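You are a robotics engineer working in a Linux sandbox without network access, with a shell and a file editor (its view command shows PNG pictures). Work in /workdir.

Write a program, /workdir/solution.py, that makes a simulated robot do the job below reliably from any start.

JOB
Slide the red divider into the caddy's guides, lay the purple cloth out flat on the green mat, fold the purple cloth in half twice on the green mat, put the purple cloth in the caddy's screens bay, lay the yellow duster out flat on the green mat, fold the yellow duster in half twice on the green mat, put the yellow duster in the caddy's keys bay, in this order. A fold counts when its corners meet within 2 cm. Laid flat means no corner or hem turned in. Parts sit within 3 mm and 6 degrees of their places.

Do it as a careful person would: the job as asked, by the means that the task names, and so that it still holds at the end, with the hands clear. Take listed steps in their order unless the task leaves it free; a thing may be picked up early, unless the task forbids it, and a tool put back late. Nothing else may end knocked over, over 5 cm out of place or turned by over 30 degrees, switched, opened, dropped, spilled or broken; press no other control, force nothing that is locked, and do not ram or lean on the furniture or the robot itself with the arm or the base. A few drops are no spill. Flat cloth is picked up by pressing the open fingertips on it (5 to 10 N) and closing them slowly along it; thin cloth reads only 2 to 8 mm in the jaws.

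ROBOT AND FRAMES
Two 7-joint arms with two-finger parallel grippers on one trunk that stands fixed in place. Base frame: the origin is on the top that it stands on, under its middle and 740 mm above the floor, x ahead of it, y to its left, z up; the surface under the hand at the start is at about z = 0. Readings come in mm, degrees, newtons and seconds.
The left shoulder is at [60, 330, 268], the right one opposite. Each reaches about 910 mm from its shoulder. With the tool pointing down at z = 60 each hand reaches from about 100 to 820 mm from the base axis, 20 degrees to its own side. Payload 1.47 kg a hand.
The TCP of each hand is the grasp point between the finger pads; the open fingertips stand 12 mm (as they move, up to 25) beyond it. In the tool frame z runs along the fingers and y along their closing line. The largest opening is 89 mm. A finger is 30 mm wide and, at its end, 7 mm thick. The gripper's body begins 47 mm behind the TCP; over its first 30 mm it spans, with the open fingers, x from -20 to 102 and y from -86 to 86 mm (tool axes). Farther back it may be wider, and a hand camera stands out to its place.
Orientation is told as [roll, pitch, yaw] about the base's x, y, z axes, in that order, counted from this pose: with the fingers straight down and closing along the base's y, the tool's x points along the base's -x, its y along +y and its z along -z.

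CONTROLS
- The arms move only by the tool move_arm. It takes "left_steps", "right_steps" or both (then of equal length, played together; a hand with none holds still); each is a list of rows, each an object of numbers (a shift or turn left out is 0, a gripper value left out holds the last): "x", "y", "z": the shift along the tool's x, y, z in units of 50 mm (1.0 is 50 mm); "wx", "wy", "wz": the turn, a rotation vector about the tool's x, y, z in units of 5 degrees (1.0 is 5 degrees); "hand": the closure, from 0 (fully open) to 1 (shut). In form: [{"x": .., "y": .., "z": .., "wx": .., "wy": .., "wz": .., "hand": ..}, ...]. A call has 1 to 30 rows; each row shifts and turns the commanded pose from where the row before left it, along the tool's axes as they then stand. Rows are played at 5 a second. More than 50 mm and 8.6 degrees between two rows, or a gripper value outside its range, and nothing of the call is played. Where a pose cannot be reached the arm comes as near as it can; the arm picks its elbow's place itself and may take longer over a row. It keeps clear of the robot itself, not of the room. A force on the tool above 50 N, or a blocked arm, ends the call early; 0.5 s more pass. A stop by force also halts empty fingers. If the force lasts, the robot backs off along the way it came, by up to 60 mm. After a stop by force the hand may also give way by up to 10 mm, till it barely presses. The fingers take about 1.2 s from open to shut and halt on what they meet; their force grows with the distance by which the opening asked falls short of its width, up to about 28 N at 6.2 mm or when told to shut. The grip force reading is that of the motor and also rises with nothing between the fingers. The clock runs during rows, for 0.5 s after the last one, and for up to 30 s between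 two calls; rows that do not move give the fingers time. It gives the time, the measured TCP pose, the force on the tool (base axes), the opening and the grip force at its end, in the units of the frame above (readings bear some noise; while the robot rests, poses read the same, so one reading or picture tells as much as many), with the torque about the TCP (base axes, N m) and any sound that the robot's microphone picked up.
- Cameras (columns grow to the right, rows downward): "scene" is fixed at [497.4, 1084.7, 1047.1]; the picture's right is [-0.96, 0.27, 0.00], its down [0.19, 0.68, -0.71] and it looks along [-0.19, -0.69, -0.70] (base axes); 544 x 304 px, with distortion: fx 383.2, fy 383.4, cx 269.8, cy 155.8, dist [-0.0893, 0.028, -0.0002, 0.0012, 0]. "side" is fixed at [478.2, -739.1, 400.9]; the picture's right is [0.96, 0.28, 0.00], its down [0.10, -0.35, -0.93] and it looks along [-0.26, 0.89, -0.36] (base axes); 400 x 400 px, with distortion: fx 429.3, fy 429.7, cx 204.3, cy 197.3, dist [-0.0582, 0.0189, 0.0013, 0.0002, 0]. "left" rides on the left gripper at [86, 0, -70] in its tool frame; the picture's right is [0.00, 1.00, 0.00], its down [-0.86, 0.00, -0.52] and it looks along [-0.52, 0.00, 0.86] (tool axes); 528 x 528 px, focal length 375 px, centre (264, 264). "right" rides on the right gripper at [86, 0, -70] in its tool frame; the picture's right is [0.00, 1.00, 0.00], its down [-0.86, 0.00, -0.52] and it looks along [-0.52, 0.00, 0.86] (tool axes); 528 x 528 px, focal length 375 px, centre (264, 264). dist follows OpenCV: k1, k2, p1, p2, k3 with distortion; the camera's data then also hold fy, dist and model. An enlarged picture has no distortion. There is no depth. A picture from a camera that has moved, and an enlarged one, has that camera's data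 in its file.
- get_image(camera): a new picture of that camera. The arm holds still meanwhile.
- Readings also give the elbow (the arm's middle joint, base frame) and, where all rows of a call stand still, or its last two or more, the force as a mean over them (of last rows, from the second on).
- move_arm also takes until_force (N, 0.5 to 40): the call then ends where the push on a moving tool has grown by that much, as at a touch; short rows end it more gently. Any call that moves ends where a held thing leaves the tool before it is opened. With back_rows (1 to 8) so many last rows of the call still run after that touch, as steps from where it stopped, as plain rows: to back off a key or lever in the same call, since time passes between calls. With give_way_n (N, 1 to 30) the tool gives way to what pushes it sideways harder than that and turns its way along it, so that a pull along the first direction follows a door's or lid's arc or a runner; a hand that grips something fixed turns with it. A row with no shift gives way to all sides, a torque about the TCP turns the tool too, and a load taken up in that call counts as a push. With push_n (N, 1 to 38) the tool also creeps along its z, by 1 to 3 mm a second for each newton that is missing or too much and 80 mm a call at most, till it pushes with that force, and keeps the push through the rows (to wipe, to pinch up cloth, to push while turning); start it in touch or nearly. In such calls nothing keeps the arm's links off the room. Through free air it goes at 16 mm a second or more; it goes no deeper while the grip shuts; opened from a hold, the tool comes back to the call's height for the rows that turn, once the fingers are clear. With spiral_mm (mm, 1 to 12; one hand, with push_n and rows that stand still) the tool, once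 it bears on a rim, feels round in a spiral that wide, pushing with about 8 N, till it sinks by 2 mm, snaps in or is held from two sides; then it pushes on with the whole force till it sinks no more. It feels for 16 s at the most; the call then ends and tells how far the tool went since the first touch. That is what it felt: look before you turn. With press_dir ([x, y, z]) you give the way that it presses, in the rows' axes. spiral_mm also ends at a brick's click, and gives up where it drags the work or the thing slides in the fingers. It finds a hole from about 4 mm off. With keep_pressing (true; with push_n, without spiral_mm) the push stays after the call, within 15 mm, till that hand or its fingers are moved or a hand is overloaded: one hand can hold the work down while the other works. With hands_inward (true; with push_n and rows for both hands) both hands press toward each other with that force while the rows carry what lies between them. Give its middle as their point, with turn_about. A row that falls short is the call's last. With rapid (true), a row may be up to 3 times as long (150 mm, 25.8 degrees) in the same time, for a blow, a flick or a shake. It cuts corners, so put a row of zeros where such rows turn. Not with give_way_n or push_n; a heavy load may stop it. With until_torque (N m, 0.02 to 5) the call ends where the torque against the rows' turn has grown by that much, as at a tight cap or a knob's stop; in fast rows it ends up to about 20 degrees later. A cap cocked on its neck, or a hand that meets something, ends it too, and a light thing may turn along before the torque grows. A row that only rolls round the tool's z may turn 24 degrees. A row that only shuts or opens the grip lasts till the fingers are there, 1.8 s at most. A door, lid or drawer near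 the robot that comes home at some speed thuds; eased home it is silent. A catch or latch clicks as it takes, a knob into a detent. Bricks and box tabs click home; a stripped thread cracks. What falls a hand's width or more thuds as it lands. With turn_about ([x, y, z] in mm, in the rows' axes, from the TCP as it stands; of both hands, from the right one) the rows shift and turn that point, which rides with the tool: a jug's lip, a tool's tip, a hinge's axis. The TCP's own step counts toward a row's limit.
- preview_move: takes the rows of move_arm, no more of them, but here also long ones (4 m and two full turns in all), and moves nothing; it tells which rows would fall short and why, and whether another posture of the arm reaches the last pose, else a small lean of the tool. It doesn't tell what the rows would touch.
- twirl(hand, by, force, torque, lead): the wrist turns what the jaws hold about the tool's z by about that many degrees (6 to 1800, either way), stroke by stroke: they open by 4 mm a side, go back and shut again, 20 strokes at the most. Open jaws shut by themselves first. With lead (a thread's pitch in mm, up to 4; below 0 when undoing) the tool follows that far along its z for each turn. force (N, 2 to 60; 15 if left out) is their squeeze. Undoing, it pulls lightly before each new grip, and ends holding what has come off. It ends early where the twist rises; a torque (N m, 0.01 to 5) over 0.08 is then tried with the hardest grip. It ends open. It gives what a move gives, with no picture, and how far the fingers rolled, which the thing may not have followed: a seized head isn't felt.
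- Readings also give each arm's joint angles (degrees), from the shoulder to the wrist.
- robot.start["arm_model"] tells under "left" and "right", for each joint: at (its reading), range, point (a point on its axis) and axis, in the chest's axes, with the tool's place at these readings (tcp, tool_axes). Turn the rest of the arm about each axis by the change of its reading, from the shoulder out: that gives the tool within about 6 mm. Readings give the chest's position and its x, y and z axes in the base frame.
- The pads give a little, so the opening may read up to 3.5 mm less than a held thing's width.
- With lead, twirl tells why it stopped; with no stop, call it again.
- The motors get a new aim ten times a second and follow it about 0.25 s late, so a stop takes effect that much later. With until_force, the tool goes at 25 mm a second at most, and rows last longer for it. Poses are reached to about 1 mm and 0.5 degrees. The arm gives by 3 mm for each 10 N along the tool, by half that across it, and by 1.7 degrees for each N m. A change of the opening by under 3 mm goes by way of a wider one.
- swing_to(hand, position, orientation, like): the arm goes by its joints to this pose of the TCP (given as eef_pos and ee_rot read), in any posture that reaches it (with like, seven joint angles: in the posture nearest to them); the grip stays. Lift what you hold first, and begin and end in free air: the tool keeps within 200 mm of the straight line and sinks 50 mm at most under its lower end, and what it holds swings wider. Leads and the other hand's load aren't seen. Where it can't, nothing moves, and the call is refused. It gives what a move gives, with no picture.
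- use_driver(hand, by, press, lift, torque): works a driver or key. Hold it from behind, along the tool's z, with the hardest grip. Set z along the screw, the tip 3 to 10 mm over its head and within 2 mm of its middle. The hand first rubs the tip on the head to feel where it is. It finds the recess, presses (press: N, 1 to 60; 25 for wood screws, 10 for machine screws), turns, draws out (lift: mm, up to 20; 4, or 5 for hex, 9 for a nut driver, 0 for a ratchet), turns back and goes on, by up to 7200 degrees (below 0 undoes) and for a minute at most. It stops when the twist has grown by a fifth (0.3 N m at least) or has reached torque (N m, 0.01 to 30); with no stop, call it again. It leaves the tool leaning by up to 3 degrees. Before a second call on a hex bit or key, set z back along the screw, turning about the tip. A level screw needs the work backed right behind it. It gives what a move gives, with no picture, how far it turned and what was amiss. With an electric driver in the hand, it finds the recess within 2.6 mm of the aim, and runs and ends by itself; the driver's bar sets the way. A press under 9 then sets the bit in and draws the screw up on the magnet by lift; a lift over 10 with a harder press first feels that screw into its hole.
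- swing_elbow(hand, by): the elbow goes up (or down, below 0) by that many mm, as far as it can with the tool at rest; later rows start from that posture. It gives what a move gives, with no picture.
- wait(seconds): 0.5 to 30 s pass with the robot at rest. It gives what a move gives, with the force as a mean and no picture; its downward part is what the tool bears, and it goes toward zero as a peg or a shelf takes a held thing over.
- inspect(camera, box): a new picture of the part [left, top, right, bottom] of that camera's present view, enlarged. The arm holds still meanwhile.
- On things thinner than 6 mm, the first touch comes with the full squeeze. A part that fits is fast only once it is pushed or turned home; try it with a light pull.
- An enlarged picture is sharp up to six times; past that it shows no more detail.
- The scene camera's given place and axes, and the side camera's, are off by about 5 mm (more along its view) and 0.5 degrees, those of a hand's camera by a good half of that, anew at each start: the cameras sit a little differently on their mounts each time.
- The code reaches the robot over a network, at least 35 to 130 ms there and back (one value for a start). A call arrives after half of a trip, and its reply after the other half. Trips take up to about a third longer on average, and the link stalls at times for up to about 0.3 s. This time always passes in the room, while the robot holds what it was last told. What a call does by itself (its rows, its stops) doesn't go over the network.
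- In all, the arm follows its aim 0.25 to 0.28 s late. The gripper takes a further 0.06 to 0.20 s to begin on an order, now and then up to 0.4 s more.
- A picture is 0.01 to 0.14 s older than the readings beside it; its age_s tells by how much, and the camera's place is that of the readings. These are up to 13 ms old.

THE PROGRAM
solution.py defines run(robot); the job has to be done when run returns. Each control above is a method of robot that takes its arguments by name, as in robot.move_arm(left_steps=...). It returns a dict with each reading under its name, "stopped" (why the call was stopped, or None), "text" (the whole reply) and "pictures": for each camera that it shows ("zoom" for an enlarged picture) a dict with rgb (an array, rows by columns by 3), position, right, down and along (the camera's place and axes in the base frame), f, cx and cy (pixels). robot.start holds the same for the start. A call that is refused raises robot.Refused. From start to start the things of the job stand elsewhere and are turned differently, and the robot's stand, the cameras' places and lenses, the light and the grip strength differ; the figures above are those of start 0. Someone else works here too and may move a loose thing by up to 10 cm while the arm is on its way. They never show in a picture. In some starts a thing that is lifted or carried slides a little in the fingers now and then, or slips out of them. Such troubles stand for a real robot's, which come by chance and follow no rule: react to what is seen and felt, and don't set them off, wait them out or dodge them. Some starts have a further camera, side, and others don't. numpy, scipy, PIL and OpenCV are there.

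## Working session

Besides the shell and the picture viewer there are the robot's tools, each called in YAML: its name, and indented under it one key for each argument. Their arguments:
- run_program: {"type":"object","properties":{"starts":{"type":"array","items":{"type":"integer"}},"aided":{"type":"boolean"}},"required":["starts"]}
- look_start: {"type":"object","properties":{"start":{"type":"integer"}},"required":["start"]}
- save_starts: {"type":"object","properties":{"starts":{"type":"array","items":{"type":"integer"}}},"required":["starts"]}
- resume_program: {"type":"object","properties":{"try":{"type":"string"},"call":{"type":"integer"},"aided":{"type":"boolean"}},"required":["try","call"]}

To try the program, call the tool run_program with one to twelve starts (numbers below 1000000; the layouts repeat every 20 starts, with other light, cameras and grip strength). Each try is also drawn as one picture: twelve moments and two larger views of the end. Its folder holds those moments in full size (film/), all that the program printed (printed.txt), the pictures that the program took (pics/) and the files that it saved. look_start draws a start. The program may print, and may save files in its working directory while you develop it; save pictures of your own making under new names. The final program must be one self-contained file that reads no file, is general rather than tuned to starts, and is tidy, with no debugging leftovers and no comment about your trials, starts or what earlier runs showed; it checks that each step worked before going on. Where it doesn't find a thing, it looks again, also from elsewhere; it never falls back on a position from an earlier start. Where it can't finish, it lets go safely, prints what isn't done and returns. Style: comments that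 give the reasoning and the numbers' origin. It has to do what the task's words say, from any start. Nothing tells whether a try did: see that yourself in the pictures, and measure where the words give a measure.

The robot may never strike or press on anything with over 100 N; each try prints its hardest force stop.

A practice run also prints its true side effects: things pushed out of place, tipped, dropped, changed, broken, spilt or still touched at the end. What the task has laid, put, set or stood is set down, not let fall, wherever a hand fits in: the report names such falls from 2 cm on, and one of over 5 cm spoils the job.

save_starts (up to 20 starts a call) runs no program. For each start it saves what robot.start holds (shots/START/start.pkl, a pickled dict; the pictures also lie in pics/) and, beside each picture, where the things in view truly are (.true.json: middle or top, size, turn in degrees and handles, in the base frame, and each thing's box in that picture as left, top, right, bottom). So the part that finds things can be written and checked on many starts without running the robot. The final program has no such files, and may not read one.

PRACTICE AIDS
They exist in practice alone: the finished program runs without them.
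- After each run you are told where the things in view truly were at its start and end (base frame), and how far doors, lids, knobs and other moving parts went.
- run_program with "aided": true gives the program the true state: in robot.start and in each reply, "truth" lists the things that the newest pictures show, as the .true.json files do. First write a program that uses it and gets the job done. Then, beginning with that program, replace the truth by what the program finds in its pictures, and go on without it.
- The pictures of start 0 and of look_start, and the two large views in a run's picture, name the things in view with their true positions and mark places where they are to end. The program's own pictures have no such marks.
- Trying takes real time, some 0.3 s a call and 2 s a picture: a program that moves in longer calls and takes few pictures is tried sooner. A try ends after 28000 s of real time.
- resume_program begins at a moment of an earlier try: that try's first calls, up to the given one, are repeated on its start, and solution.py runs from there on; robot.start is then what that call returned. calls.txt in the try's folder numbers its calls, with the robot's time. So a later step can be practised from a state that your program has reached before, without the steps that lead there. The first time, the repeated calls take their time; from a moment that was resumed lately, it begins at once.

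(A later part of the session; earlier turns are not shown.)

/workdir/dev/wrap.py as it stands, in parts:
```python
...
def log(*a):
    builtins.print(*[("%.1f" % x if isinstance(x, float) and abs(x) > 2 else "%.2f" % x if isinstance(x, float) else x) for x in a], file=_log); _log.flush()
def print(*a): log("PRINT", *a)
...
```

```bash
cd /workdir && sed -n 245,264p src/p6.py; ls; ls runs | tail -8; cat dev/b15.py; cat dev/build.sh; cat dev/sum.py; python3 dev/sum.py 073 | cut -c1-700
```

```text
        It is turned about the left hand, since a hem that is pushed lengthwise puckers."""
        shape, tips = self.trailing(self.ahead)
        for tip in tips[:1]:
            log("NOTE part")  # DEV
            along = unit(self.arms.place("left")[:2] - shape.point(tip))
            spot = shape.point(tip) + 72 * along + 45 * perp(along)  # both fingers, 60 mm apart, are well on the layer
            self.slide({"right": (spot, 50 * perp(along), jaws_along(along, self.apart["right"]))}, 5)

    def unfurl(self, shape, skip):
        """Open the cloth.  When it is drawn along by one corner, the opposite one trails last; drawn
        by these two, a third one does.  Held by the first and the third, it hangs open."""
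        hand = self.bench.hand_for(shape.middle)
        tips = sorted(shape.tips(), key=shape.cornerlike, reverse=True)
        grips = [grip for tip in tips for grip in [self.corner_grip(hand, shape, tip)] if grip]
        if grips:
            hem, yaw = grips[skip % len(grips)]
        else:
            hem = self.bench.free_spot(shape)
            yaw = jaws_along(hem.inward, easy_yaw(hand, hem.place))
        log("DRAG", hem, yaw)  # DEV
dev
old
pics
runs
shots
solution.py
src
start0
tmp
073_start48
073_start49
073_start50
073_start51
073_start52
073_start53
073_start54
073_start55
def dev_run(robot):
    job(robot)
#!/bin/bash
cd /workdir; cat src/p*.py dev/wrap.py dev/$1.py > solution.py; python3 -c "import ast;ast.parse(open('solution.py').read())"; date
python3 dev/lint.py
import sys,glob,re,numpy as np,itertools
def spread(c):
    c=np.array(c,float); return max(np.linalg.norm(a-b) for a,b in itertools.combinations(c,2))
def pairs(c):
    c=np.array(c,float); d=lambda i,j:np.linalg.norm(c[i]-c[j])
    return min(max(d(0,1),d(2,3)),max(d(0,3),d(1,2)))
for d in sorted(glob.glob('/workdir/runs/%s_*'%sys.argv[1]),key=lambda d:int(d.split('start')[1])):
    out=[];c=None
    for l in open(d+'/log.txt'):
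        l=l.strip()
        m=re.match(r"TRUTH k\d+ (\[\[.*\]\])",l)
        if m: c=eval(m.group(1))
        elif l.startswith('PROBE'): out.append('p')
        elif l.startswith('CADDY'): out.append('C')
        elif l.startswith('SIGHT'): out.append('s')
        elif l.startswith('divider fit'): out.append('f'+l.split()[2].strip('[],')) if float(l.split()[2].strip('[],'))<0.45 else 0
        elif l.startswith('DRAG'): out.append('D')
        elif l.startswith('SPAN'): out.append('S%d'%float(l.split()[1]))
        elif l.startswith('IRON'): out.append('i')
        elif l.startswith('SHIFT'): out.append('sh')
        elif l.startswith('TAKE'):
            g=eval(l[l.index('{'):])
            if min(g.values())<=0.7: out.append('x')
        elif l.startswith('FLAT'): out.append('FLAT')
        elif l.startswith('FOLD1'): out.append('F1:%d'%(pairs(c) if c else -1))
        elif l.startswith('FOLD2'): out.append('F2:%d'%(spread(c) if c else -1))
        elif l.startswith('STOWED'): out.append('ST:%d'%(spread(c) if c else -1))
        elif l.startswith('PEEK1'): out.append('(%d)'%(pairs(c) if c else -1))
        elif l.startswith('PEEK2') or l.startswith('HANG'): out.append('(%d)'%(spread(c) if c else -1))
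        elif l.startswith('OPT'): out.append(l[4:])
        elif l.startswith('LEFT'): out.append('LEFT')
        elif l.startswith('AGAIN'): out.append('AGAIN')
        elif l.startswith('NOTE'): out.append(l[5:])
        elif l.startswith('DONE') and 'mat' not in l: out.append('|')
        elif l.startswith('PRINT'): out.append(l[-40:])
        elif l.startswith('EXC'): out.append('EXC')
        elif 'Error' in l: out.append(l[:100])
        elif l.startswith('END'): out.append('T%d'%float(l.split()[2]))
        elif 'STOP' in l and 'by as much' not in l: out.append('!'+l.split()[0][2:])
    print(d.split('start')[1],' '.join(out))
44 C s p | D S335 part S220 S230 tug FLAT S208 F1:4 over 2.00 3.0 miss4,2 i F1:11 over 1.00 0.00 miss3,3 i F1:17 over 1.00 0.00 miss8,2 lack27 i i i F2:12 m10 F2:34 m18 F2:41 m17 F2:38 m16 (39) ST:35 m18 out-15 | D S320 part S203 S216 S208 i i i FLAT S209 F1:17 over 6.0 4.0 miss7,2 lack20 i i i F2:21 m13 (51) ST:26 m40 out-19 AGAIN shake D S335 part S214 S216 tug i i i tug S208 i i i i tug i FLAT S214 F1:12 over 8.0 4.0 miss4,4 lack21 i i i F2:12 m9 F2:18 m38 F2:24 m16 (28) ST:21 m13 out-23 | T2955
45 C s p | D S335 part S218 S233 tug i tug i i S208 i i i i tug i tug FLAT S210 F1:15 over 2.00 4.0 miss3,2 i F1:18 over 2.00 0.00 miss10,4 lack27 i i i F2:21 m23 AGAIN shake D S323 part S198 S206 S213 i i !#327 i i !#339 i i tug tug i i S200 i i i i tug i i S212 i i i i i i tug i i i S202 i i !#524 i i i i tug i D S325 part S217 S213 S215 i i i S205 i i i i i FLAT !#680 x S205 F1:11 over 0.00 2.00 miss9,2 i F1:28 over 0 0 miss7,3 i F1:29 over 0 0 miss9,4 i F1:27 over 0 0 miss9,3 i F1:29 over 0 0 miss9,3 AGAIN shake D S335 part S214 S205 S205 i i i tug i i S186 i i i tug S204 i i i i i tug tug FLAT S210 F1:18 over 0.00 2.00 miss9,2 lack15 i i i F2:15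 m11 (38) ST:17 m10 out-12 | D S320 part S
46 C s p | D S335 part S224 S236 tug i i FLAT x S209 F1:6 over 2.00 0.00 miss3,1 lack19 i i i F2:11 m8 (26) ST:12 m18 out-16 | D S320 part S200 S215 tug i i FLAT x S213 F1:15 over 5.0 0.00 miss6,3 lack9 i i i F2:29 m8 (49) ST:18 m10 out-16 | T1573
47 C s p | D S330 part S219 S229 tug FLAT x S205 F1:4 over 2.00 0.00 miss2,1 i F1:14 over 1.00 0.00 miss7,4 lack15 i i i F2:11 m14 (48) ST:19 m19 out-15 AGAIN shake D S335 part S209 S203 S203 i i i FLAT S208 F1:11 over 2.00 2.00 miss7,3 lack3 i i i F2:28 m22 AGAIN shake D S335 part S222 S222 S209 i i i FLAT S204 F1:6 over 0 0 miss5,2 lack9 i i i F2:12 m8 (44) ST:18 m14 out-1 | D S335 part S205 S217 tug i FLAT S212 F1:7 over 6.0 5.0 miss3,3 lack14 i i i F2:18 m13 (53) ST:21 m14 out-14 | T3352
48 C s p | D S331 part S214 S226 tug FLAT S207 F1:4 over 1.00 0.00 miss6,3 lack19 i i i F2:9 m12 (37) ST:21 m12 out-17 | D S319 part S202 S218 tug i i i FLAT S210 F1:13 over 7.0 5.0 miss3,3 lack17 i i i F2:12 m12 (34) ST:18 m8 out-19 | T1507
49 C s p p | D S335 part !#88 S216 S230 tug FLAT S210 F1:5 over 3.0 0.00 miss4,3 lack17 i i i F2:11 m8 F2:14 m15 F2:24 m16 (42) ST:20 m13 out-9 | D S333 part S210 S218 tug i i FLAT S209 F1:14 over 6.0 5.0 miss4,4 lack20 i i i F2:13 m8 (37) ST:15 m12 out-17 | T1443
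50 C s p | D S335 part S216 S224 FLAT S208 F1:4 over 2.00 5.0 miss2,2 lack18 i i i F2:10 m9 (36) ST:10 m14 out-14 | D S330 part S204 S217 tug i i FLAT S205 F1:17 over 2.00 0.00 miss6,4 lack18 i i i F2:16 m15 (33) ST:14 m9 out-20 | T1262
51 C s p | D S335 part S220 S231 tug FLAT S210 F1:8 over 2.00 1.00 miss5,2 lack12 i i i F2:7 m12 (31) ST:14 m24 out-9 AGAIN shake D S335 part S213 S212 tug i FLAT S214 F1:8 over 1.00 0.00 miss3,2 lack15 i i i F2:17 m6 (62) ST:25 m19 out-10 AGAIN shake D S237 S260 D !#332 S330 part S197 S203 tug i i i tug i i S211 i i i i i tug tug tug i FLAT !#482 S208 F1:3 over 0.00 0.00 miss6,3 lack21 i i i F2:21 m15 F2:29 m39 (33) ST:22 m12 out-9 | D S327 part S206 S226 tug i FLAT S214 F1:19 over 2.00 3.0 miss3,2 lack15 i i i F2:16 m12 F2:30 m46 F2:38 m18 F2:36 m48 (59) ST:56 m48 out-4 AGAIN shake x !#691 !#696 !#701 !#702 D !#725 !#727 !#730 !#732 !#733 D D S190 S201 D S223 S218 D S202 S198 D S284 part S
52 C s p | D S206 S214 D !#98 x S335 part S229 S225 tug i i i tug i i i S220 i i i i FLAT S210 F1:6 over 3.0 1.00 miss3,2 lack19 i i i F2:10 m11 (25) ST:15 m13 out-8 | D S335 part S205 S216 tug i FLAT S211 F1:26 over 4.0 6.0 miss5,3 lack20 i i i F2:34 m11 F2:51 m30 (48) ST:39 m23 out-4 AGAIN shake D S230 S217 D S285 part S246 S237 !#470 !#471 !#472 !#473 S196 !#475 i i i i i i tug i i i S204 i i i i i tug i i i S210 i i i FLAT S212 F1:11 over 1.00 5.0 miss4,2 lack16 i i i F2:12 m13 F2:29 m14 F2:33 m20 (31) ST:26 m16 out-6 | T3588
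53 C s p p p p | D S335 part S220 S239 tug FLAT S207 F1:8 over 2.00 4.0 miss4,2 lack20 i i i F2:13 m8 (40) ST:11 m17 out-14 | D S324 part S207 S224 tug i i FLAT S211 F1:21 over 6.0 3.0 miss4,3 lack17 i i i F2:18 m8 (31) ST:23 m7 out-15 | T1350
54 C s p | D S328 part S211 S228 FLAT S208 F1:7 over 3.0 2.00 miss3,2 lack13 i i i F2:11 m7 (42) ST:16 m13 out-19 | D S325 part S206 S214 tug !#200 i FLAT S211 F1:12 over 3.0 6.0 miss3,3 lack13 i i i F2:12 m14 (31) ST:22 m13 out-19 | T1320
55 C s p | D S335 part S221 S231 FLAT S209 F1:6 over 0.00 2.00 miss3,2 lack13 i i i F2:8 m8 (19) ST:9 m10 out-19 | D S331 part S204 S217 S206 i i i FLAT S208 F1:5 over 8.0 3.0 miss13,3 lack20 i i i F2:16 m13 (39) ST:19 m20 out-12 AGAIN shake D S259 part S219 S245 D S335 part S214 S215 tug i i i tug i !#406 S204 i i i FLAT S211 F1:17 over 1.00 1.00 miss11,3 lack13 i i i F2:27 m24 AGAIN shake D S248 S281 D S335 part S225 S216 D S335 part S219 S221 tug i i i tug tug FLAT S214 F1:23 over 1.00 0.00 miss6,3 i F1:23 over 0.00 -10.0 miss6,3 lack12 i i i F2:44 m42 AGAIN shake D S305 part S220 S211 D S331 part S198 S189 D S321 part S218 S215 tug i i tug FLAT S209 F1:9 over 0.00 2.00 miss4,2 lack21 i i
```

```bash
cd /workdir && cat dev/ly2.py; grep -n -m12 -E "TRUTH|FLAT|GRIP1|FOLD1" runs/073_start53/log.txt | cut -c1-220; cat dev/wrap.py
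```

```text
# layer offsets by identity: F1: near-far at left, right; F2/ST: layers 2,3,4 relative to layer 1
import re,glob,sys
import numpy as np
f=lambda v:','.join('%d'%x for x in v)
for run in sys.argv[1:]:
  for d in sorted(glob.glob('/workdir/runs/%s_*'%run),key=lambda d:int(d.split('start')[1])):
    c=None;out=''
    for l in open(d+'/log.txt'):
        if 'TRUTH' in l and '[[' in l: c=np.array(eval(re.search(r"\[\[.*\]\]",l).group(0)))
        if l.startswith('GRIP1'):
            m=c.mean(0); o=[int(np.argmax((c-m)[:,:2]@v)) for v in ((-1,1),(1,1),(-1,-1),(1,-1))]; out+='\n     ' if out else ''
        if l.startswith('FOLD1'): q=c[o]; out+=' F1 %s %s |'%(f(q[0]-q[1]),f(q[2]-q[3]))
        if l.startswith(('FOLD2','STOWED')):
            q=c[o]; out+=' %s %s %s %s =%d|'%(l[0]+'2T'[l[0]=='S'],f(q[0]-q[1]),f(q[2]-q[1]),f(q[3]-q[1]),np.linalg.norm(q[:,None]-q,axis=2).max())
    if out: print(run+'.'+d.split('start')[1],out)
26:   TRUTH k031 [232.0, -31.0, 34.0] 3.0 0
34:   TRUTH k038 [318.0, -165.0, 95.0] 90.0 0
68:   TRUTH k066 [331.0, -164.0, 33.0] 90.0 0
74:   TRUTH k069 [[263, 506, 1], [242, 410, 1], [242, 420, 2], [193, 580, 1]] open 0.21 top 54.0
88:   TRUTH k080 [[415, 195, 17], [295, 12, 13], [455, 195, 3], [267, 345, 23]] open 0.53 top 34.0
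103:   TRUTH k091 [[419, 157, 15], [271, 12, 10], [456, 178, 3], [293, 354, 23]] open 0.52 top 24.0
111:   TRUTH k097 [[378, 131, 13], [271, 12, 9], [456, 178, 3], [293, 354, 23]] open 0.57 top 33.0
130:   TRUTH k111 [[209, 305, 3], [209, 51, 9], [458, 44, 8], [466, 294, 10]] open 0.96 top 10.0
141:   TRUTH k120 [[191, 307, 3], [187, 51, 7], [437, 46, 7], [447, 290, 8]] open 0.98 top 9.0
143:FLAT
144:GRIP1 [319.6 276.7] [314.   73.9]
159:   TRUTH k133 [[313, 296, 3], [315, 40, 11], [316, 36, 4], [313, 290, 3]] open 0.53 top 11.0

# ---- DEV wrapper
import time, pickle, builtins
np.set_printoptions(precision=1, suppress=True, linewidth=220)
_log = open("log.txt", "w"); _T0 = time.time(); _n = [0]; LAST = {}; CALLS = [0]
FIRST_PICS = {}
def log(*a):
    builtins.print(*[("%.1f" % x if isinstance(x, float) and abs(x) > 2 else "%.2f" % x if isinstance(x, float) else x) for x in a], file=_log); _log.flush()
def print(*a): log("PRINT", *a)
def log_move(A, steps, goals, options):
    r = A.reply
    log("  mv#%d" % CALLS[0], len(next(iter(steps.values()))), "t=%.1f T=%d" % (r["t"], time.time() - _T0), *["%s %s e%s F%s o%s" % (h[0], A.measured(h), A.measured(h)[:3] - goals[h][:3], np.array(r.get(h + "_mean force", r[h + "_contact_force"])), r[h + "_opening"]) for h in goals], options or "", ("STOP " + r["stopped"][:150]) if r["stopped"] else "", ("SHORT " + r["text"][:400].replace("\n", " | ") + str([r[h + "_joint angles"] for h in goals])) if not options and max(length(A.measured(h)[:3] - goals[h][:3]) for h in goals) > 12 else "", *[(k, v) for k, v in r.items() if "short" in k or "sound" in k or "heard" in k])
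def keep(hand, raw, eyes):
    pickle.dump(dict(hand=hand, raw=raw, mount=eyes.mount[hand], white=eyes.white[hand], truth=LAST.get("truth"), frame=eyes.arms.frame(hand)), open("k%03d.pkl" % CALLS[0], "wb"))
def truth(name):
    return LAST.get("all", {}).get(name)
def tlog(name):
    t = next((x for x in LAST.get("truth") or [] if x["name"].startswith(name)), None)
    if t and "own_corners" in t: log("   TRUTH k%03d" % CALLS[0], np.array(t["own_corners"]).astype(int).tolist(), "open", t["lies_open"], "top", t["top_z"])
    elif t: log("   TRUTH k%03d" % CALLS[0], t["centre"], t["yaw"], t.get("tilt"))
    return t
class Proxy:
    def __init__(self, robot):
        self._r = robot; self.start = dict(robot.start); self.Refused = robot.Refused; self._note(robot.start)
        self.start["pictures"] = dict(self.start["pictures"])
        self.resumed = robot.start.get("t", 1) > 0
        if "t" not in self.start: self.start = dict(robot.wait(seconds=0.5), pictures={})
        for h in HANDS:
            if h not in self.start["pictures"]: self.start["pictures"][h] = self.get_image(camera=h)["pictures"][h]
            FIRST_PICS[h] = self.start["pictures"][h]
    def _note(self, r):
        if r.get("truth") and r.get("pictures"):
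            LAST["truth"] = r["truth"]; LAST.setdefault("all", {}).update({x["name"]: x for x in r["truth"]})
    def __getattr__(self, name):
        def call(**kw):
            r = getattr(self._r, name)(**kw); CALLS[0] += 1; self._note(r); return r
        return call
LAYOUT = [[342.8, 519.5],[428.2, 476.9],[342.8, 509.7],[392.3, 506.8],[375.0, 519.6],[385.7, 511.6],[422.2, 481.9],[372.7, 483.8],[454.0, 471.3],[418.1, 439.2],[309.3, 476.6],[396.0, 482.5],[354.7, 452.3],[372.1, 516.8],[299.9, 387.1],[368.6, 491.9],[364.2, 527.2],[388.9, 509.4],[394.5, 505.0],[387.1, 510.8]]
def layout(robot):
    return int(np.argmin(np.linalg.norm(np.array(LAYOUT) - robot.start["left_eef_pos"][:2], axis=1)))
job = run
def run(robot):
    import traceback
    try: dev_run(Proxy(robot))
    except Exception: log("EXC", traceback.format_exc())
    log("END real", time.time() - _T0)
```

```bash
cd /workdir && python3 dev/ly2.py 071 073 | cut -c1-260
```

```text
071.32  F1 5,-3,12 2,10,7 | F1 5,-4,13 -2,-15,7 | F1 5,-5,13 -4,-5,14 | F2 5,3,1 0,12,2 -4,2,10 =13| ST 4,3,8 4,4,10 1,-9,15 =17|
      F1 0,4,15 1,5,9 | F2 2,6,2 0,9,8 -1,2,12 =12| ST 0,8,3 -3,7,9 -4,0,14 =14|
071.33  F1 1,1,0 -4,4,2 | F2 1,6,0 0,5,8 -4,-4,7 =13| ST -52,-12,0 -40,-9,4 -37,-9,7 =53|
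      F1 -1,8,9 -1,3,2 | F2 1,8,2 2,9,10 -2,0,14 =14| F2 6,20,0 7,22,6 5,18,10 =23| ST 4,24,2 1,21,9 -15,-6,12 =36|
071.34  F1 1,0,0 1,2,1 | F2 -3,3,0 1,6,10 -2,-1,10 =11| F2 2,10,0 6,14,9 2,6,9 =17| ST -33,3,0 -29,1,9 -38,-12,8 =40|
      F1 1,3,17 1,3,2 | F2 1,6,2 9,16,7 0,10,12 =19| ST -5,1,2 -9,3,10 -13,-2,16 =20|
071.35  F1 -1,-1,0 5,0,-3 | F2 1,4,0 7,5,9 2,3,9 =12| F2 4,10,0 11,16,7 8,15,8 =20| ST -1,3,1 5,3,9 3,3,12 =12|
      F1 25,26,10 -2,13,5 | F1 -4,-6,16 8,-7,4 | F2 -8,-4,3 1,14,2 -10,-2,11 =21| F2 -4,7,1 4,25,2 -4,15,8 =25| ST -8,2,3 0,21,1 -14,-4,11 =30|
071.36  F1 0,5,0 -2,6,2 | F2 1,6,0 4,10,7 4,7,11 =13| ST 0,6,1 2,7,9 1,3,14 =14|
      F1 -1,4,10 0,2,4 | F1 -1,3,10 -5,4,3 | F2 -1,4,0 9,-1,5 -3,6,14 =16| ST -3,6,2 10,-7,5 2,1,20 =20|
071.37  F1 4,3,0 -1,0,3 | F2 6,6,0 10,13,3 4,2,11 =16| ST -25,20,0 -21,21,0 -27,14,6 =32|
      F1 1,12,15 -3,5,2 | F1 2,11,15 -13,8,5 | F1 0,7,14 -4,-8,14 | F2 0,3,0 -6,10,5 -6,1,9 =12| ST -2,3,2 -1,4,9 -2,-5,13 =14|
071.38  F1 6,2,0 1,3,5 | F2 5,4,0 2,4,8 1,1,11 =12| ST 3,4,0 0,3,8 -1,0,12 =13|
      F1 -1,5,14 0,0,6 | F2 3,13,4 -1,11,9 -1,1,11 =14| F2 5,17,3 1,18,6 0,11,12 =19| ST -6,3,7 -9,1,9 -8,-5,16 =18|
071.39  F1 -2,2,0 -3,2,4 | F2 -2,5,0 1,12,7 -3,1,6 =13| ST -45,34,0 -36,37,4 -38,31,3 =56|
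      F1 0,6,13 0,4,1 | F2 2,10,0 5,18,9 4,14,10 =20| ST -3,5,3 -3,4,13 -6,-5,13 =15|
071.40  F1 0,4,0 -4,4,4 | F2 1,7,0 -1,6,6 -2,1,11 =12| ST -2,4,1 2,5,7 -1,1,14 =14|
      F1 -2,2,10 2,0,7 | F2 0,7,2 1,10,4 2,6,11 =12| ST -4,3,2 -1,5,8 -2,2,14 =14|
071.41  F1 0,1,0 -1,3,4 | F2 1,3,0 1,2,3 0,-3,9 =10| F2 5,15,0 6,15,1 6,16,7 =18| F2 7,25,0 7,24,1 5,21,7 =25| F2 8,27,0 8,28,1 8,26,7 =29| F2 9,29,0 10,32,1 10,30,7 =33|
      F1 -1,-4,1 -4,-3,3 | F1 -1,-4,1 -9,-4,1 | F2 -1,-2,0 -1,14,6 -3,2,6 =17| ST -2,1,0 -9,4,10 -8,-6,8 =14|
      F1 2,2,17 2,2,0 | F2 1,4,4 2,4,11 0,0,10 =11| ST -1,5,5 -1,4,11 -1,0,14 =14|
071.42  F1 -2,3,0 -1,4,5 | F2 2,12,0 -1,8,0 -2,0,6 =14| F2 4,20,0 1,19,0 2,16,6 =20| F2 8,27,0 5,26,0 6,24,5 =28| ST -3,22,0 -1,23,1 -7,8,4 =23|
      F1 3,2,22 -1,1,1 | F2 2,8,3 9,14,10 4,4,12 =19| F2 3,15,1 12,23,6 8,16,6 =26| ST -4,4,7 -2,2,15 -8,-13,12 =19|
071.43  F1 0,5,0 2,5,1 | F2 1,6,0 4,14,5 -11,-1,3 =21| F2 0,13,0 2,21,5 -13,10,3 =21| F2 3,19,0 7,29,4 -7,21,3 =30| ST -3,11,0 -9,14,4 -20,-2,3 =21|
      F1 1,1,16 -1,1,5 | F1 2,0,16 5,-15,16 | F1 2,0,16 5,8,25 | F1 7,14,5 -22,14,15 | F1 4,9,11 -21,-15,17 | F1 5,9,11 4,-2,25 |
      F1 13,-9,13 2,-3,11 | F2 3,-4,5 6,18,5 4,4,19 =22| ST 8,0,11 24,28,7 25,13,19 =37|
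073.44  F1 1,4,0 0,3,3 | F1 1,4,0 -2,5,10 | F1 1,4,0 -5,10,14 | F2 1,4,0 -2,10,2 -1,6,11 =12| F2 5,20,0 7,34,0 8,33,7 =34| F2 8,26,0 10,40,0 12,39,7 =41| F2 7,22,0 9,36,0 12,36,4 =38| ST -1,22,0 0,35,3 -2,28,11 =35|
      F1 -10,14,-2 3,0,1 | F2 -10,16,0 -8,17,11 -10,15,10 =21| ST -13,16,0 -16,15,14 -20,11,12 =26|
      F1 6,-7,8 -9,-6,-3 | F2 4,2,0 2,3,11 -2,-7,6 =12| F2 6,12,-1 5,15,9 1,5,4 =18| F2 10,14,-2 10,21,7 8,10,3 =24| ST 7,14,0 5,18,11 4,4,6 =21|
073.45  F1 1,-7,14 1,4,1 | F1 1,-8,14 -12,-12,6 | F2 0,2,0 1,11,18 -8,-3,13 =21|
      F1 1,-2,7 1,11,4 | F1 1,-2,7 23,3,17 | F1 2,-2,7 10,21,18 | F1 1,-3,7 17,6,21 | F1 1,-3,7 16,19,16 |
      F1 3,5,0 8,16,4 | F2 3,7,0 15,-1,4 3,8,8 =15| ST -1,-2,1 14,-9,5 2,1,11 =17|
      F1 4,1,18 5,4,10 | F2 3,9,4 13,15,3 7,3,13 =20| ST -1,4,6 8,6,5 6,-3,17 =18|
073.46  F1 1,4,0 1,4,5 | F2 1,5,0 6,6,7 4,4,10 =11| ST -3,2,0 7,4,6 5,3,10 =12|
      F1 1,7,14 6,0,14 | F2 1,7,7 27,13,0 8,13,7 =29| ST -9,2,2 0,14,6 -3,10,15 =18|
073.47  F1 0,4,0 0,3,1 | F1 1,3,0 -11,9,1 | F2 2,3,0 -4,11,2 -3,4,3 =11| ST -8,2,0 4,8,5 -10,-5,4 =19|
      F1 -2,-1,0 6,-2,9 | F2 -2,1,0 -2,25,13 -6,20,9 =28|
      F1 -2,-6,1 0,-2,0 | F2 -1,-3,1 2,0,10 4,-1,12 =12| ST -5,-7,-1 -5,-9,13 7,-5,13 =18|
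      F1 0,7,2 1,0,5 | F2 2,7,0 7,15,8 2,5,12 =18| ST -1,9,0 6,4,10 0,-6,16 =21|
073.48  F1 0,2,0 -1,2,4 | F2 0,2,1 -5,2,3 -6,-2,7 =9| ST -16,-1,0 -14,1,1 -19,-8,5 =21|
      F1 0,6,11 2,6,12 | F2 0,5,2 -2,4,2 -3,-1,12 =12| ST -4,5,1 -3,8,1 -4,-2,16 =18|
073.49  F1 -1,-1,0 -2,5,2 | F2 1,3,0 3,3,8 -1,-3,9 =11| F2 2,10,0 4,12,7 3,10,9 =14| F2 6,17,0 8,22,6 7,20,7 =24| ST -4,17,0 -1,19,7 -4,12,10 =20|
      F1 0,7,13 -2,5,1 | F2 1,8,1 2,10,9 3,8,11 =13| ST -3,7,1 -6,7,9 -5,2,14 =15|
073.50  F1 -1,4,0 -1,2,0 | F2 0,5,0 1,6,9 0,4,9 =10| ST -3,4,1 -3,2,9 -6,-3,8 =10|
      F1 3,11,13 -3,8,1 | F2 5,15,2 6,15,3 3,7,10 =16| ST -6,1,4 -4,3,4 -5,0,14 =14|
073.51  F1 0,5,0 -4,7,3 | F2 0,6,1 -4,2,1 -3,2,7 =7| ST -4,4,0 -3,3,2 -13,-6,3 =14|
      F1 2,-3,2 2,2,8 | F2 1,2,0 8,3,5 3,-4,16 =17| ST 6,7,0 9,6,4 19,6,16 =25|
      F1 -1,-1,0 2,-3,0 | F2 -2,-1,0 -1,15,9 -2,-1,21 =21| F2 3,9,0 4,24,0 6,20,21 =29| ST 3,12,0 0,20,10 6,7,20 =22|
      F1 3,4,19 2,5,3 | F2 0,8,1 2,14,8 -1,5,12 =16| F2 5,22,0 8,29,6 6,25,10 =30| F2 6,27,0 9,37,6 7,32,8 =38| F2 5,25,0 8,35,4 7,30,6 =36| ST 4,56,2 4,53,9 2,41,12 =56|
      F1 5,5,16 3,11,5 | F2 2,4,9 -3,0,13 -3,-4,13 =13| ST -2,0,10 -3,-4,14 -7,-15,19 =25|
073.52  F1 1,2,0 5,4,-1 | F2 1,2,0 7,4,2 2,3,10 =10| ST -3,1,1 0,-2,3 -5,-5,14 =15|
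      F1 -2,12,23 -4,2,2 | F2 -5,34,2 -9,32,4 -6,30,8 =34| F2 -3,38,0 0,50,0 4,51,0 =51| ST -7,25,3 1,39,8 3,35,9 =39|
      F1 -2,2,2 2,5,10 | F2 2,4,1 -1,9,1 -1,4,12 =12| F2 5,13,3 2,16,-2 7,22,18 =29| F2 5,18,-6 2,24,-5 7,30,14 =33| ST 0,24,0 1,26,1 3,20,14 =26|
073.53  F1 0,6,0 -1,4,7 | F2 0,6,0 5,10,0 5,9,8 =13| ST -2,3,1 0,2,3 -7,-4,8 =11|
      F1 3,9,19 0,1,8 | F2 4,12,6 1,11,11 4,2,18 =18| ST -3,4,7 -2,2,13 1,-13,19 =23|
073.54  F1 -1,3,0 1,4,6 | F2 -1,3,0 3,1,5 -2,-4,9 =11| ST -11,-3,0 -6,-3,5 -9,-6,12 =16|
      F1 1,6,11 1,-1,9 | F2 1,8,2 3,6,11 1,2,10 =12| ST -7,-3,7 -1,-5,16 -2,-13,18 =22|
073.55  F1 1,6,0 1,3,5 | F2 1,7,0 2,5,2 1,0,5 =8| ST -2,6,0 2,6,2 4,6,6 =9|
      F1 1,4,0 4,3,1 | F2 -1,2,0 9,8,11 5,5,9 =16| ST -2,1,1 0,-2,12 -11,-12,11 =19|
      F1 4,-12,12 5,-6,1 | F2 0,-5,4 1,1,5 -11,-19,16 =27|
      F1 5,-11,15 5,5,22 | F1 2,-16,13 1,-13,20 | F2 1,-13,11 23,13,0 -4,-22,6 =44|
      F1 9,1,4 2,-6,4 | F2 1,1,0 8,13,11 2,-2,16 =18| ST 4,6,0 4,10,12 3,-7,15 =19|
```

```bash
cd /workdir && cat > dev/fl.py <<'E'
# at GRIP1: true corners (near-left, far-left, near-right, far-right), sides, grip offset from true mid, then F1 result
import re,glob,sys
import numpy as np
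f=lambda v:','.join('%d'%x for x in v)
for run in sys.argv[1:]:
  for d in sorted(glob.glob('/workdir/runs/%s_*'%run),key=lambda d:int(d.split('start')[1])):
    c=None;col='P';new=True;pend=None
    for l in open(d+'/log.txt'):
        if 'TRUTH' in l and '[[' in l: c=np.array(eval(re.search(r"\[\[.*\]\]",l).group(0))); op=l.split('open')[1].split()[0]
        if l.startswith('DONE') and 'purple' in l: col='Y';new=True
        if l.startswith('GRIP1') and new:
            m=c.mean(0); o=[int(np.argmax((c-m)[:,:2]@v)) for v in ((-1,1),(1,1),(-1,-1),(1,-1))]; q=c[o]
            g=[np.array(list(map(float,x.split()))) for x in re.findall(r"\[([^\]]*)\]",l)]
            L=[np.linalg.norm((q[a]-q[b])[:2]) for a,b in ((0,1),(2,3),(0,2),(1,3))]
            off=[(g[i]-(q[2*i]+q[2*i+1])[:2]/2)@((q[2*i+1]-q[2*i])[:2]/L[i]) for i in (0,1)]
            pend='%s %s.%s open %s sides L,R,N,F %s z %s off %.1f %.1f'%(col,run,d.split('start')[1],op,f(L),f(q[:,2]),*off); new=False
        if l.startswith('FOLD1') and pend:
            q=c[o]; print(pend,' F1 %s | %s'%(f(q[0]-q[1]),f(q[2]-q[3])),'z',f(q[:,2])); pend=None
E
python3 dev/fl.py 071 073 | sort
```

```text
P 071.32 open 0.98 sides L,R,N,F 254,248,245,252 z 14,3,6,13 off 0.1 2.3  F1 5,-3,12 | 2,10,7 z 15,3,10,3
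P 071.33 open 0.98 sides L,R,N,F 255,253,254,249 z 3,7,3,3 off 1.7 1.8  F1 1,1,0 | -4,4,2 z 3,3,15,13
P 071.34 open 0.98 sides L,R,N,F 254,241,254,254 z 3,9,5,3 off 0.9 0.9  F1 1,0,0 | 1,2,1 z 3,3,13,12
P 071.35 open 0.96 sides L,R,N,F 254,244,254,254 z 3,8,3,3 off -0.6 1.1  F1 -1,-1,0 | 5,0,-3 z 3,3,8,11
P 071.36 open 0.96 sides L,R,N,F 251,251,254,238 z 3,21,3,3 off 3.1 0.7  F1 0,5,0 | -2,6,2 z 3,3,14,12
P 071.37 open 0.95 sides L,R,N,F 243,227,253,247 z 3,11,8,3 off -1.3 6.9  F1 4,3,0 | -1,0,3 z 3,3,16,13
P 071.38 open 0.98 sides L,R,N,F 245,254,250,249 z 3,11,5,3 off -3.0 0.7  F1 6,2,0 | 1,3,5 z 3,3,8,3
P 071.39 open 0.93 sides L,R,N,F 254,237,247,243 z 3,6,4,3 off -0.0 3.1  F1 -2,2,0 | -3,2,4 z 3,3,17,13
P 071.40 open 0.97 sides L,R,N,F 257,249,254,240 z 3,9,3,12 off 1.0 2.0  F1 0,4,0 | -4,4,4 z 3,3,7,3
P 071.41 open 0.97 sides L,R,N,F 254,251,257,247 z 3,16,6,3 off 2.1 1.7  F1 0,1,0 | -1,3,4 z 3,3,12,8
P 071.42 open 0.97 sides L,R,N,F 256,253,253,248 z 3,7,12,3 off 0.8 -0.3  F1 -2,3,0 | -1,4,5 z 3,3,14,9
P 071.43 open 0.95 sides L,R,N,F 256,249,250,248 z 3,9,4,3 off 2.1 0.6  F1 0,5,0 | 2,5,1 z 3,3,8,7
P 073.44 open 0.99 sides L,R,N,F 255,252,256,245 z 3,15,7,3 off 1.3 1.3  F1 1,4,0 | 0,3,3 z 3,3,14,11
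P 073.45 open 0.98 sides L,R,N,F 255,252,248,254 z 12,3,3,9 off 1.0 -0.4  F1 1,-7,14 | 1,4,1 z 17,3,4,3
P 073.46 open 0.98 sides L,R,N,F 255,251,255,245 z 3,8,6,3 off 1.1 -0.3  F1 1,4,0 | 1,4,5 z 3,3,9,4
P 073.47 open 0.97 sides L,R,N,F 255,253,255,244 z 3,12,3,3 off 1.6 0.5  F1 0,4,0 | 0,3,1 z 3,3,13,12
P 073.48 open 0.98 sides L,R,N,F 253,247,253,246 z 3,8,16,3 off 0.7 -0.8  F1 0,2,0 | -1,2,4 z 3,3,19,15
P 073.49 open 0.98 sides L,R,N,F 255,254,252,250 z 3,8,3,3 off 1.5 0.7  F1 -1,-1,0 | -2,5,2 z 3,3,16,14
P 073.50 open 0.98 sides L,R,N,F 257,252,254,247 z 3,9,3,3 off 0.8 1.0  F1 -1,4,0 | -1,2,0 z 3,3,8,8
P 073.51 open 0.99 sides L,R,N,F 257,254,251,246 z 3,11,6,3 off 0.7 0.7  F1 0,5,0 | -4,7,3 z 3,3,18,15
P 073.52 open 0.99 sides L,R,N,F 255,253,253,252 z 3,3,4,3 off 0.8 -0.5  F1 1,2,0 | 5,4,-1 z 3,3,8,9
P 073.53 open 0.98 sides L,R,N,F 256,250,256,244 z 3,8,7,7 off 2.0 1.5  F1 0,6,0 | -1,4,7 z 3,3,11,4
P 073.54 open 0.96 sides L,R,N,F 255,250,252,243 z 3,11,9,3 off 1.0 1.3  F1 -1,3,0 | 1,4,6 z 3,3,10,4
P 073.55 open 0.95 sides L,R,N,F 253,246,256,243 z 3,11,5,3 off 0.0 2.9  F1 1,6,0 | 1,3,5 z 3,3,10,5
Y 071.32 open 0.96 sides L,R,N,F 247,254,243,246 z 9,13,11,8 off 1.3 0.5  F1 0,4,15 | 1,5,9 z 18,3,12,3
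Y 071.33 open 0.96 sides L,R,N,F 252,250,256,238 z 6,13,4,3 off 2.0 1.9  F1 -1,8,9 | -1,3,2 z 12,3,13,11
Y 071.34 open 0.97 sides L,R,N,F 255,252,252,237 z 9,14,3,9 off 1.1 1.0  F1 1,3,17 | 1,3,2 z 20,3,5,3
Y 071.35 open 0.98 sides L,R,N,F 254,255,255,237 z 9,15,7,6 off -0.2 0.6  F1 25,26,10 | -2,13,5 z 13,3,8,3
Y 071.36 open 0.96 sides L,R,N,F 254,245,254,242 z 6,14,4,20 off 1.1 4.4  F1 -1,4,10 | 0,2,4 z 13,3,7,3
Y 071.37 open 0.96 sides L,R,N,F 255,250,252,242 z 3,14,6,3 off 0.6 -0.1  F1 1,12,15 | -3,5,2 z 18,3,14,12
Y 071.38 open 0.97 sides L,R,N,F 252,253,254,238 z 8,14,8,9 off 1.8 2.5  F1 -1,5,14 | 0,0,6 z 17,3,9,3
Y 071.39 open 0.97 sides L,R,N,F 255,248,254,241 z 5,15,4,3 off -0.3 0.2  F1 0,6,13 | 0,4,1 z 16,3,11,10
Y 071.40 open 0.95 sides L,R,N,F 253,252,244,236 z 10,15,8,12 off 1.3 1.6  F1 -2,2,10 | 2,0,7 z 20,10,10,3
Y 071.41 open 0.99 sides L,R,N,F 252,250,255,244 z 11,15,3,3 off -0.1 2.1  F1 2,2,17 | 2,2,0 z 20,3,10,10
Y 071.42 open 0.96 sides L,R,N,F 253,249,249,242 z 11,14,3,3 off -0.5 0.8  F1 3,2,22 | -1,1,1 z 25,3,13,12
Y 071.43 open 0.96 sides L,R,N,F 253,253,255,237 z 8,14,4,7 off 1.3 1.6  F1 1,1,16 | -1,1,5 z 19,3,11,6
Y 073.44 open 0.97 sides L,R,N,F 247,247,257,238 z 3,3,3,11 off 7.0 1.7  F1 -10,14,-2 | 3,0,1 z 3,5,4,3
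Y 073.45 open 0.98 sides L,R,N,F 251,251,247,239 z 18,14,13,9 off -1.7 -1.7  F1 4,1,18 | 5,4,10 z 21,3,13,3
Y 073.46 open 0.96 sides L,R,N,F 253,247,251,233 z 9,13,17,12 off 1.5 -4.1  F1 1,7,14 | 6,0,14 z 17,3,18,4
Y 073.47 open 0.98 sides L,R,N,F 254,250,255,237 z 3,13,5,13 off 3.3 2.1  F1 0,7,2 | 1,0,5 z 5,3,8,3
Y 073.48 open 0.97 sides L,R,N,F 256,250,246,238 z 6,15,14,7 off 1.3 0.1  F1 0,6,11 | 2,6,12 z 14,3,15,3
Y 073.49 open 0.97 sides L,R,N,F 255,249,253,240 z 6,14,3,3 off 0.2 0.2  F1 0,7,13 | -2,5,1 z 16,3,13,12
Y 073.50 open 0.97 sides L,R,N,F 250,250,255,246 z 7,14,5,3 off 0.9 2.7  F1 3,11,13 | -3,8,1 z 16,3,14,13
Y 073.51 open 0.96 sides L,R,N,F 252,255,249,238 z 13,14,5,7 off 0.4 1.0  F1 3,4,19 | 2,5,3 z 22,3,6,3
Y 073.52 open 0.97 sides L,R,N,F 251,251,254,238 z 9,14,5,3 off 0.4 3.0  F1 -2,12,23 | -4,2,2 z 27,4,14,12
Y 073.53 open 0.96 sides L,R,N,F 253,251,252,233 z 11,13,3,12 off 2.0 2.0  F1 3,9,19 | 0,1,8 z 22,3,11,3
Y 073.54 open 0.97 sides L,R,N,F 255,253,255,238 z 5,14,11,7 off 0.9 1.0  F1 1,6,11 | 1,-1,9 z 14,3,12,3
Y 073.55 open 0.98 sides L,R,N,F 255,251,256,248 z 3,3,3,3 off 1.4 2.4  F1 1,4,0 | 4,3,1 z 5,5,4,3
```

```bash
cd /workdir && for s in 53 54 52; do echo == $s; awk '/DONE spread, fold and stow the purple/{f=1} f&&/GRIP1/{print;exit} f' runs/073_start$s/log.txt | grep -v "^  mv" | tail -n 14 | cut -c1-230; done; cat dev/at.py
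```

```text
== 53
SPAN 207.0 2.1 1.60
SPAN 224.9 2.1 1.60
   TRUTH k216 [[223, 320, 11], [470, 280, 15], [457, 55, 16], [208, 70, 3]] open 0.95 top 16.0
SHAPE k216 cover 0.98 corners [[223, 322], [210, 72], [460, 52], [469, 304]] sides [250.9 250.2 252.1 246.1] missing [ 0.2  0.5  0.5 15.6] crooked [1.4 1.5 3.9 9.3]
NOTE tug
   TRUTH k225 [[202, 323, 11], [451, 282, 15], [441, 63, 12], [190, 71, 3]] open 0.95 top 15.0
SHAPE k225 cover 0.98 corners [[189, 72], [442, 62], [453, 302], [198, 326]] sides [253.6 240.4 255.7 254.1] missing [ 1.9  0.7 12.1  2.4] crooked [1.5 1.7 8.3 1.8]
LACKS [ 2.  1.  3.  4.  4.  4.  7.  2.  2.  0.  1.  1.  1.  5. 18.  9.  3.  3.  3.  1.  1.  0.  1.  2.  1.  1.  2.  3.]
IRON
IRON
   TRUTH k237 [[202, 323, 11], [454, 296, 13], [441, 63, 12], [190, 71, 3]] open 0.96 top 14.0
SHAPE k237 cover 0.99 corners [[189, 72], [443, 62], [453, 307], [198, 324]] sides [254.  244.7 255.  251.9] missing [1.9 0.6 5.6 1.9] crooked [1.4 1.7 2.8 1.8]
FLAT
GRIP1 [328.2 293. ] [318.2  89. ]
== 54
TAKE 26 {'right': 1.5}
SPAN 206.5 2.3 1.50
SPAN 214.9 2.3 1.50
   TRUTH k196 [[231, 319, 5], [470, 265, 12], [463, 46, 7], [210, 65, 11]] open 0.94 top 17.0
SHAPE k196 cover 0.98 corners [[210, 67], [466, 44], [467, 298], [233, 318]] sides [257.  254.1 235.  252. ] missing [ 1.6  3.5 14.1  1.1] crooked [2.  1.1 8.7 1.2]
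NOTE tug
   TRUTH k205 [[213, 322, 5], [462, 274, 17], [449, 54, 7], [196, 67, 11]] open 0.96 top 17.0
SHAPE k205 cover 1.00 corners [[211, 321], [194, 68], [450, 52], [464, 297]] sides [253.7 256.1 244.7 254.1] missing [ 1.6  0.2  1.3 11.7] crooked [2.1 2.  1.7 7.9]
LACKS [ 0.  0.  2.  2.  1.  1.  1.  1.  1.  3.  3.  3.  3.  3.  2.  0.  0.  1.  0.  2.  3. 16.  6.  3.  3.  3.  1.  1.]
IRON
   TRUTH k213 [[213, 322, 5], [467, 292, 14], [449, 54, 7], [196, 67, 11]] open 0.97 top 15.0
SHAPE k213 cover 1.00 corners [[194, 68], [450, 53], [464, 300], [211, 319]] sides [256.2 247.9 253.8 251.1] missing [0.1 1.4 4.4 1.1] crooked [1.8 1.  2.4 2.2]
FLAT
GRIP1 [338.6 287.5] [324.6  82.4]
== 52
TAKE 26 {'right': 2.1}
SPAN 205.2 2.00 2.1
SPAN 216.3 2.00 2.1
   TRUTH k308 [[233, 309, 12], [467, 267, 12], [463, 48, 3], [221, 55, 5]] open 0.93 top 20.0
SHAPE k308 cover 0.95 corners [[232, 307], [224, 56], [469, 45], [467, 301]] sides [251.4 245.4 255.4 235. ] missing [ 1.5  1.5  3.5 16.8] crooked [ 1.2  1.5  2.1 10.7]
NOTE tug
   TRUTH k316 [[210, 308, 9], [458, 277, 17], [457, 55, 3], [206, 54, 5]] open 0.96 top 17.0
SHAPE k316 cover 0.99 corners [[204, 306], [207, 56], [459, 53], [462, 298]] sides [250.  251.8 244.7 257.9] missing [ 3.5  0.3  2.  10.4] crooked [2.1 2.  1.7 8.2]
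LACKS [ 1.  1.  2.  1.  0.  2.  4.  2.  2.  3.  3.  3.  3.  2.  2.  2.  2.  2.  2.  0.  0. 14.  6.  2.  3.  3.  1.  1.]
IRON
   TRUTH k324 [[210, 308, 9], [461, 293, 14], [457, 55, 3], [206, 54, 5]] open 0.97 top 14.0
SHAPE k324 cover 0.99 corners [[207, 56], [459, 53], [461, 300], [204, 305]] sides [252.2 247.3 256.9 248.5] missing [0.2 2.3 4.9 3.3] crooked [2.  0.9 2.4 2.1]
FLAT
GRIP1 [334.7 280.4] [334.4  76.5]
# at.py RUNNO[:starts] MARK scale cols half [back] [colour index]: the SHAPE picture before each MARK line
import sys; sys.path.insert(0,'/workdir/dev')
from stages import *
ims=[];L=[]
run,_,sel=sys.argv[1].partition(':')
for d in sorted(glob.glob('/workdir/runs/%s_*'%run),key=lambda d:int(d.split('start')[1])):
    ks=[];n=d.split('start')[1];j=0
    for l in open(d+'/log.txt'):
        m=re.match(r"SHAPE (k\d+) .*corners (\[\[.*?\]\])",l)
        if m: ks.append((m.group(1),np.mean(eval(m.group(2)),0)))
        if l.strip()=='DONE' or l.startswith('DONE spread'): j+=1
        if re.match(sys.argv[2],l) and (not sel or n in sel.split(',') or n+'py'[min(j,1)] in sel.split(',') or sel=='py'[min(j,1)]):
            for b in eval(sys.argv[6]) if len(sys.argv)>6 else [1]:
                k,c=ks[-b]; ims.append(ortho(load(d+'/'+k+'.pkl'),c,float(sys.argv[5]),float(sys.argv[3]),6)); L.append(n+' '+k)
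cv2.imwrite('/workdir/tmp/m.png',mont(ims,int(sys.argv[4]),None,L))
```

```bash
cd /workdir && python3 dev/at.py 073:53y,54y,49y,50y "FLAT" 1.3 4 150 "[2,1]" ; awk '/DONE spread, fold and stow the purple/{f=1} f&&/GRIP1/{print;exit} f' runs/073_start54/log.txt | tail -n 16 | cut -c1-200
```

```text
  mv#204 10 t=495.2 T=929 l [ 292.8  164.7  334.2 -179.9  -19.1   -0.1] e[-0.1 -1.3 -1.6] F[-0.2 -0.5 -0.2] o88.4   
   TRUTH k205 [[213, 322, 5], [462, 274, 17], [449, 54, 7], [196, 67, 11]] open 0.96 top 17.0
SHAPE k205 cover 1.00 corners [[211, 321], [194, 68], [450, 52], [464, 297]] sides [253.7 256.1 244.7 254.1] missing [ 1.6  0.2  1.3 11.7] crooked [2.1 2.  1.7 7.9]
LACKS [ 0.  0.  2.  2.  1.  1.  1.  1.  1.  3.  3.  3.  3.  3.  2.  0.  0.  1.  0.  2.  3. 16.  6.  3.  3.  3.  1.  1.]
IRON
  mv#206 11 t=498.1 T=931 l [ 446.   249.5   44.4 -183.9   -0.    -1.6] e[-1.   1.   1.4] F[-0.2  0.6 -0.3] o3.3   
  mv#207 3 t=499.2 T=932 l [ 448.   247.4   31.3 -183.9   -0.    -1.6] e[ 1.  -1.1 -0.7] F[ 0.3 -0.7  0.1] o3.3   
  mv#208 19 t=503.6 T=939 l [ 450.4  273.3   25.4 -184.1   -0.3   -1.3] e[ 1.5 -1.6 -6.6] F[-1.3 -0.4  4.5] o57.4 {'push_n': 5}  
  mv#209 2 t=504.6 T=940 l [ 450.   273.5   97.3 -184.    -0.5   -1.5] e[ 1.1 -1.4 -2.7] F[ 0.8  0.3 -0.5] o57.0   
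  mv#210 5 t=506.5 T=941 l [ 450.3  271.7  144.  -184.    -0.5   -1.5] e[ 1.5 -2.1 -1. ] F[-0.2  0.2 -1.3] o69.0 r [ 349.5 -139.8  305.1 -146.8   -0.2    0.1] e[-0.5  0.2  0.1] F[0.7 0.7 0.4] o83.6   
  mv#211 4 t=507.9 T=941 r [ 349.6 -140.3  259.8 -146.8   -0.2    0.1] e[-0.4 -0.3 -0.2] F[ 0.6  0.3 -0.5] o83.6   
  mv#212 8 t=510.0 T=942 l [ 291.2  164.1  334.3 -180.   -19.1   -0. ] e[-1.7 -1.9 -1.5] F[-0.8  0.1  0.4] o88.8   
   TRUTH k213 [[213, 322, 5], [467, 292, 14], [449, 54, 7], [196, 67, 11]] open 0.97 top 15.0
SHAPE k213 cover 1.00 corners [[194, 68], [450, 53], [464, 300], [211, 319]] sides [256.2 247.9 253.8 251.1] missing [0.1 1.4 4.4 1.1] crooked [1.8 1.  2.4 2.2]
FLAT
GRIP1 [338.6 287.5] [324.6  82.4]
```

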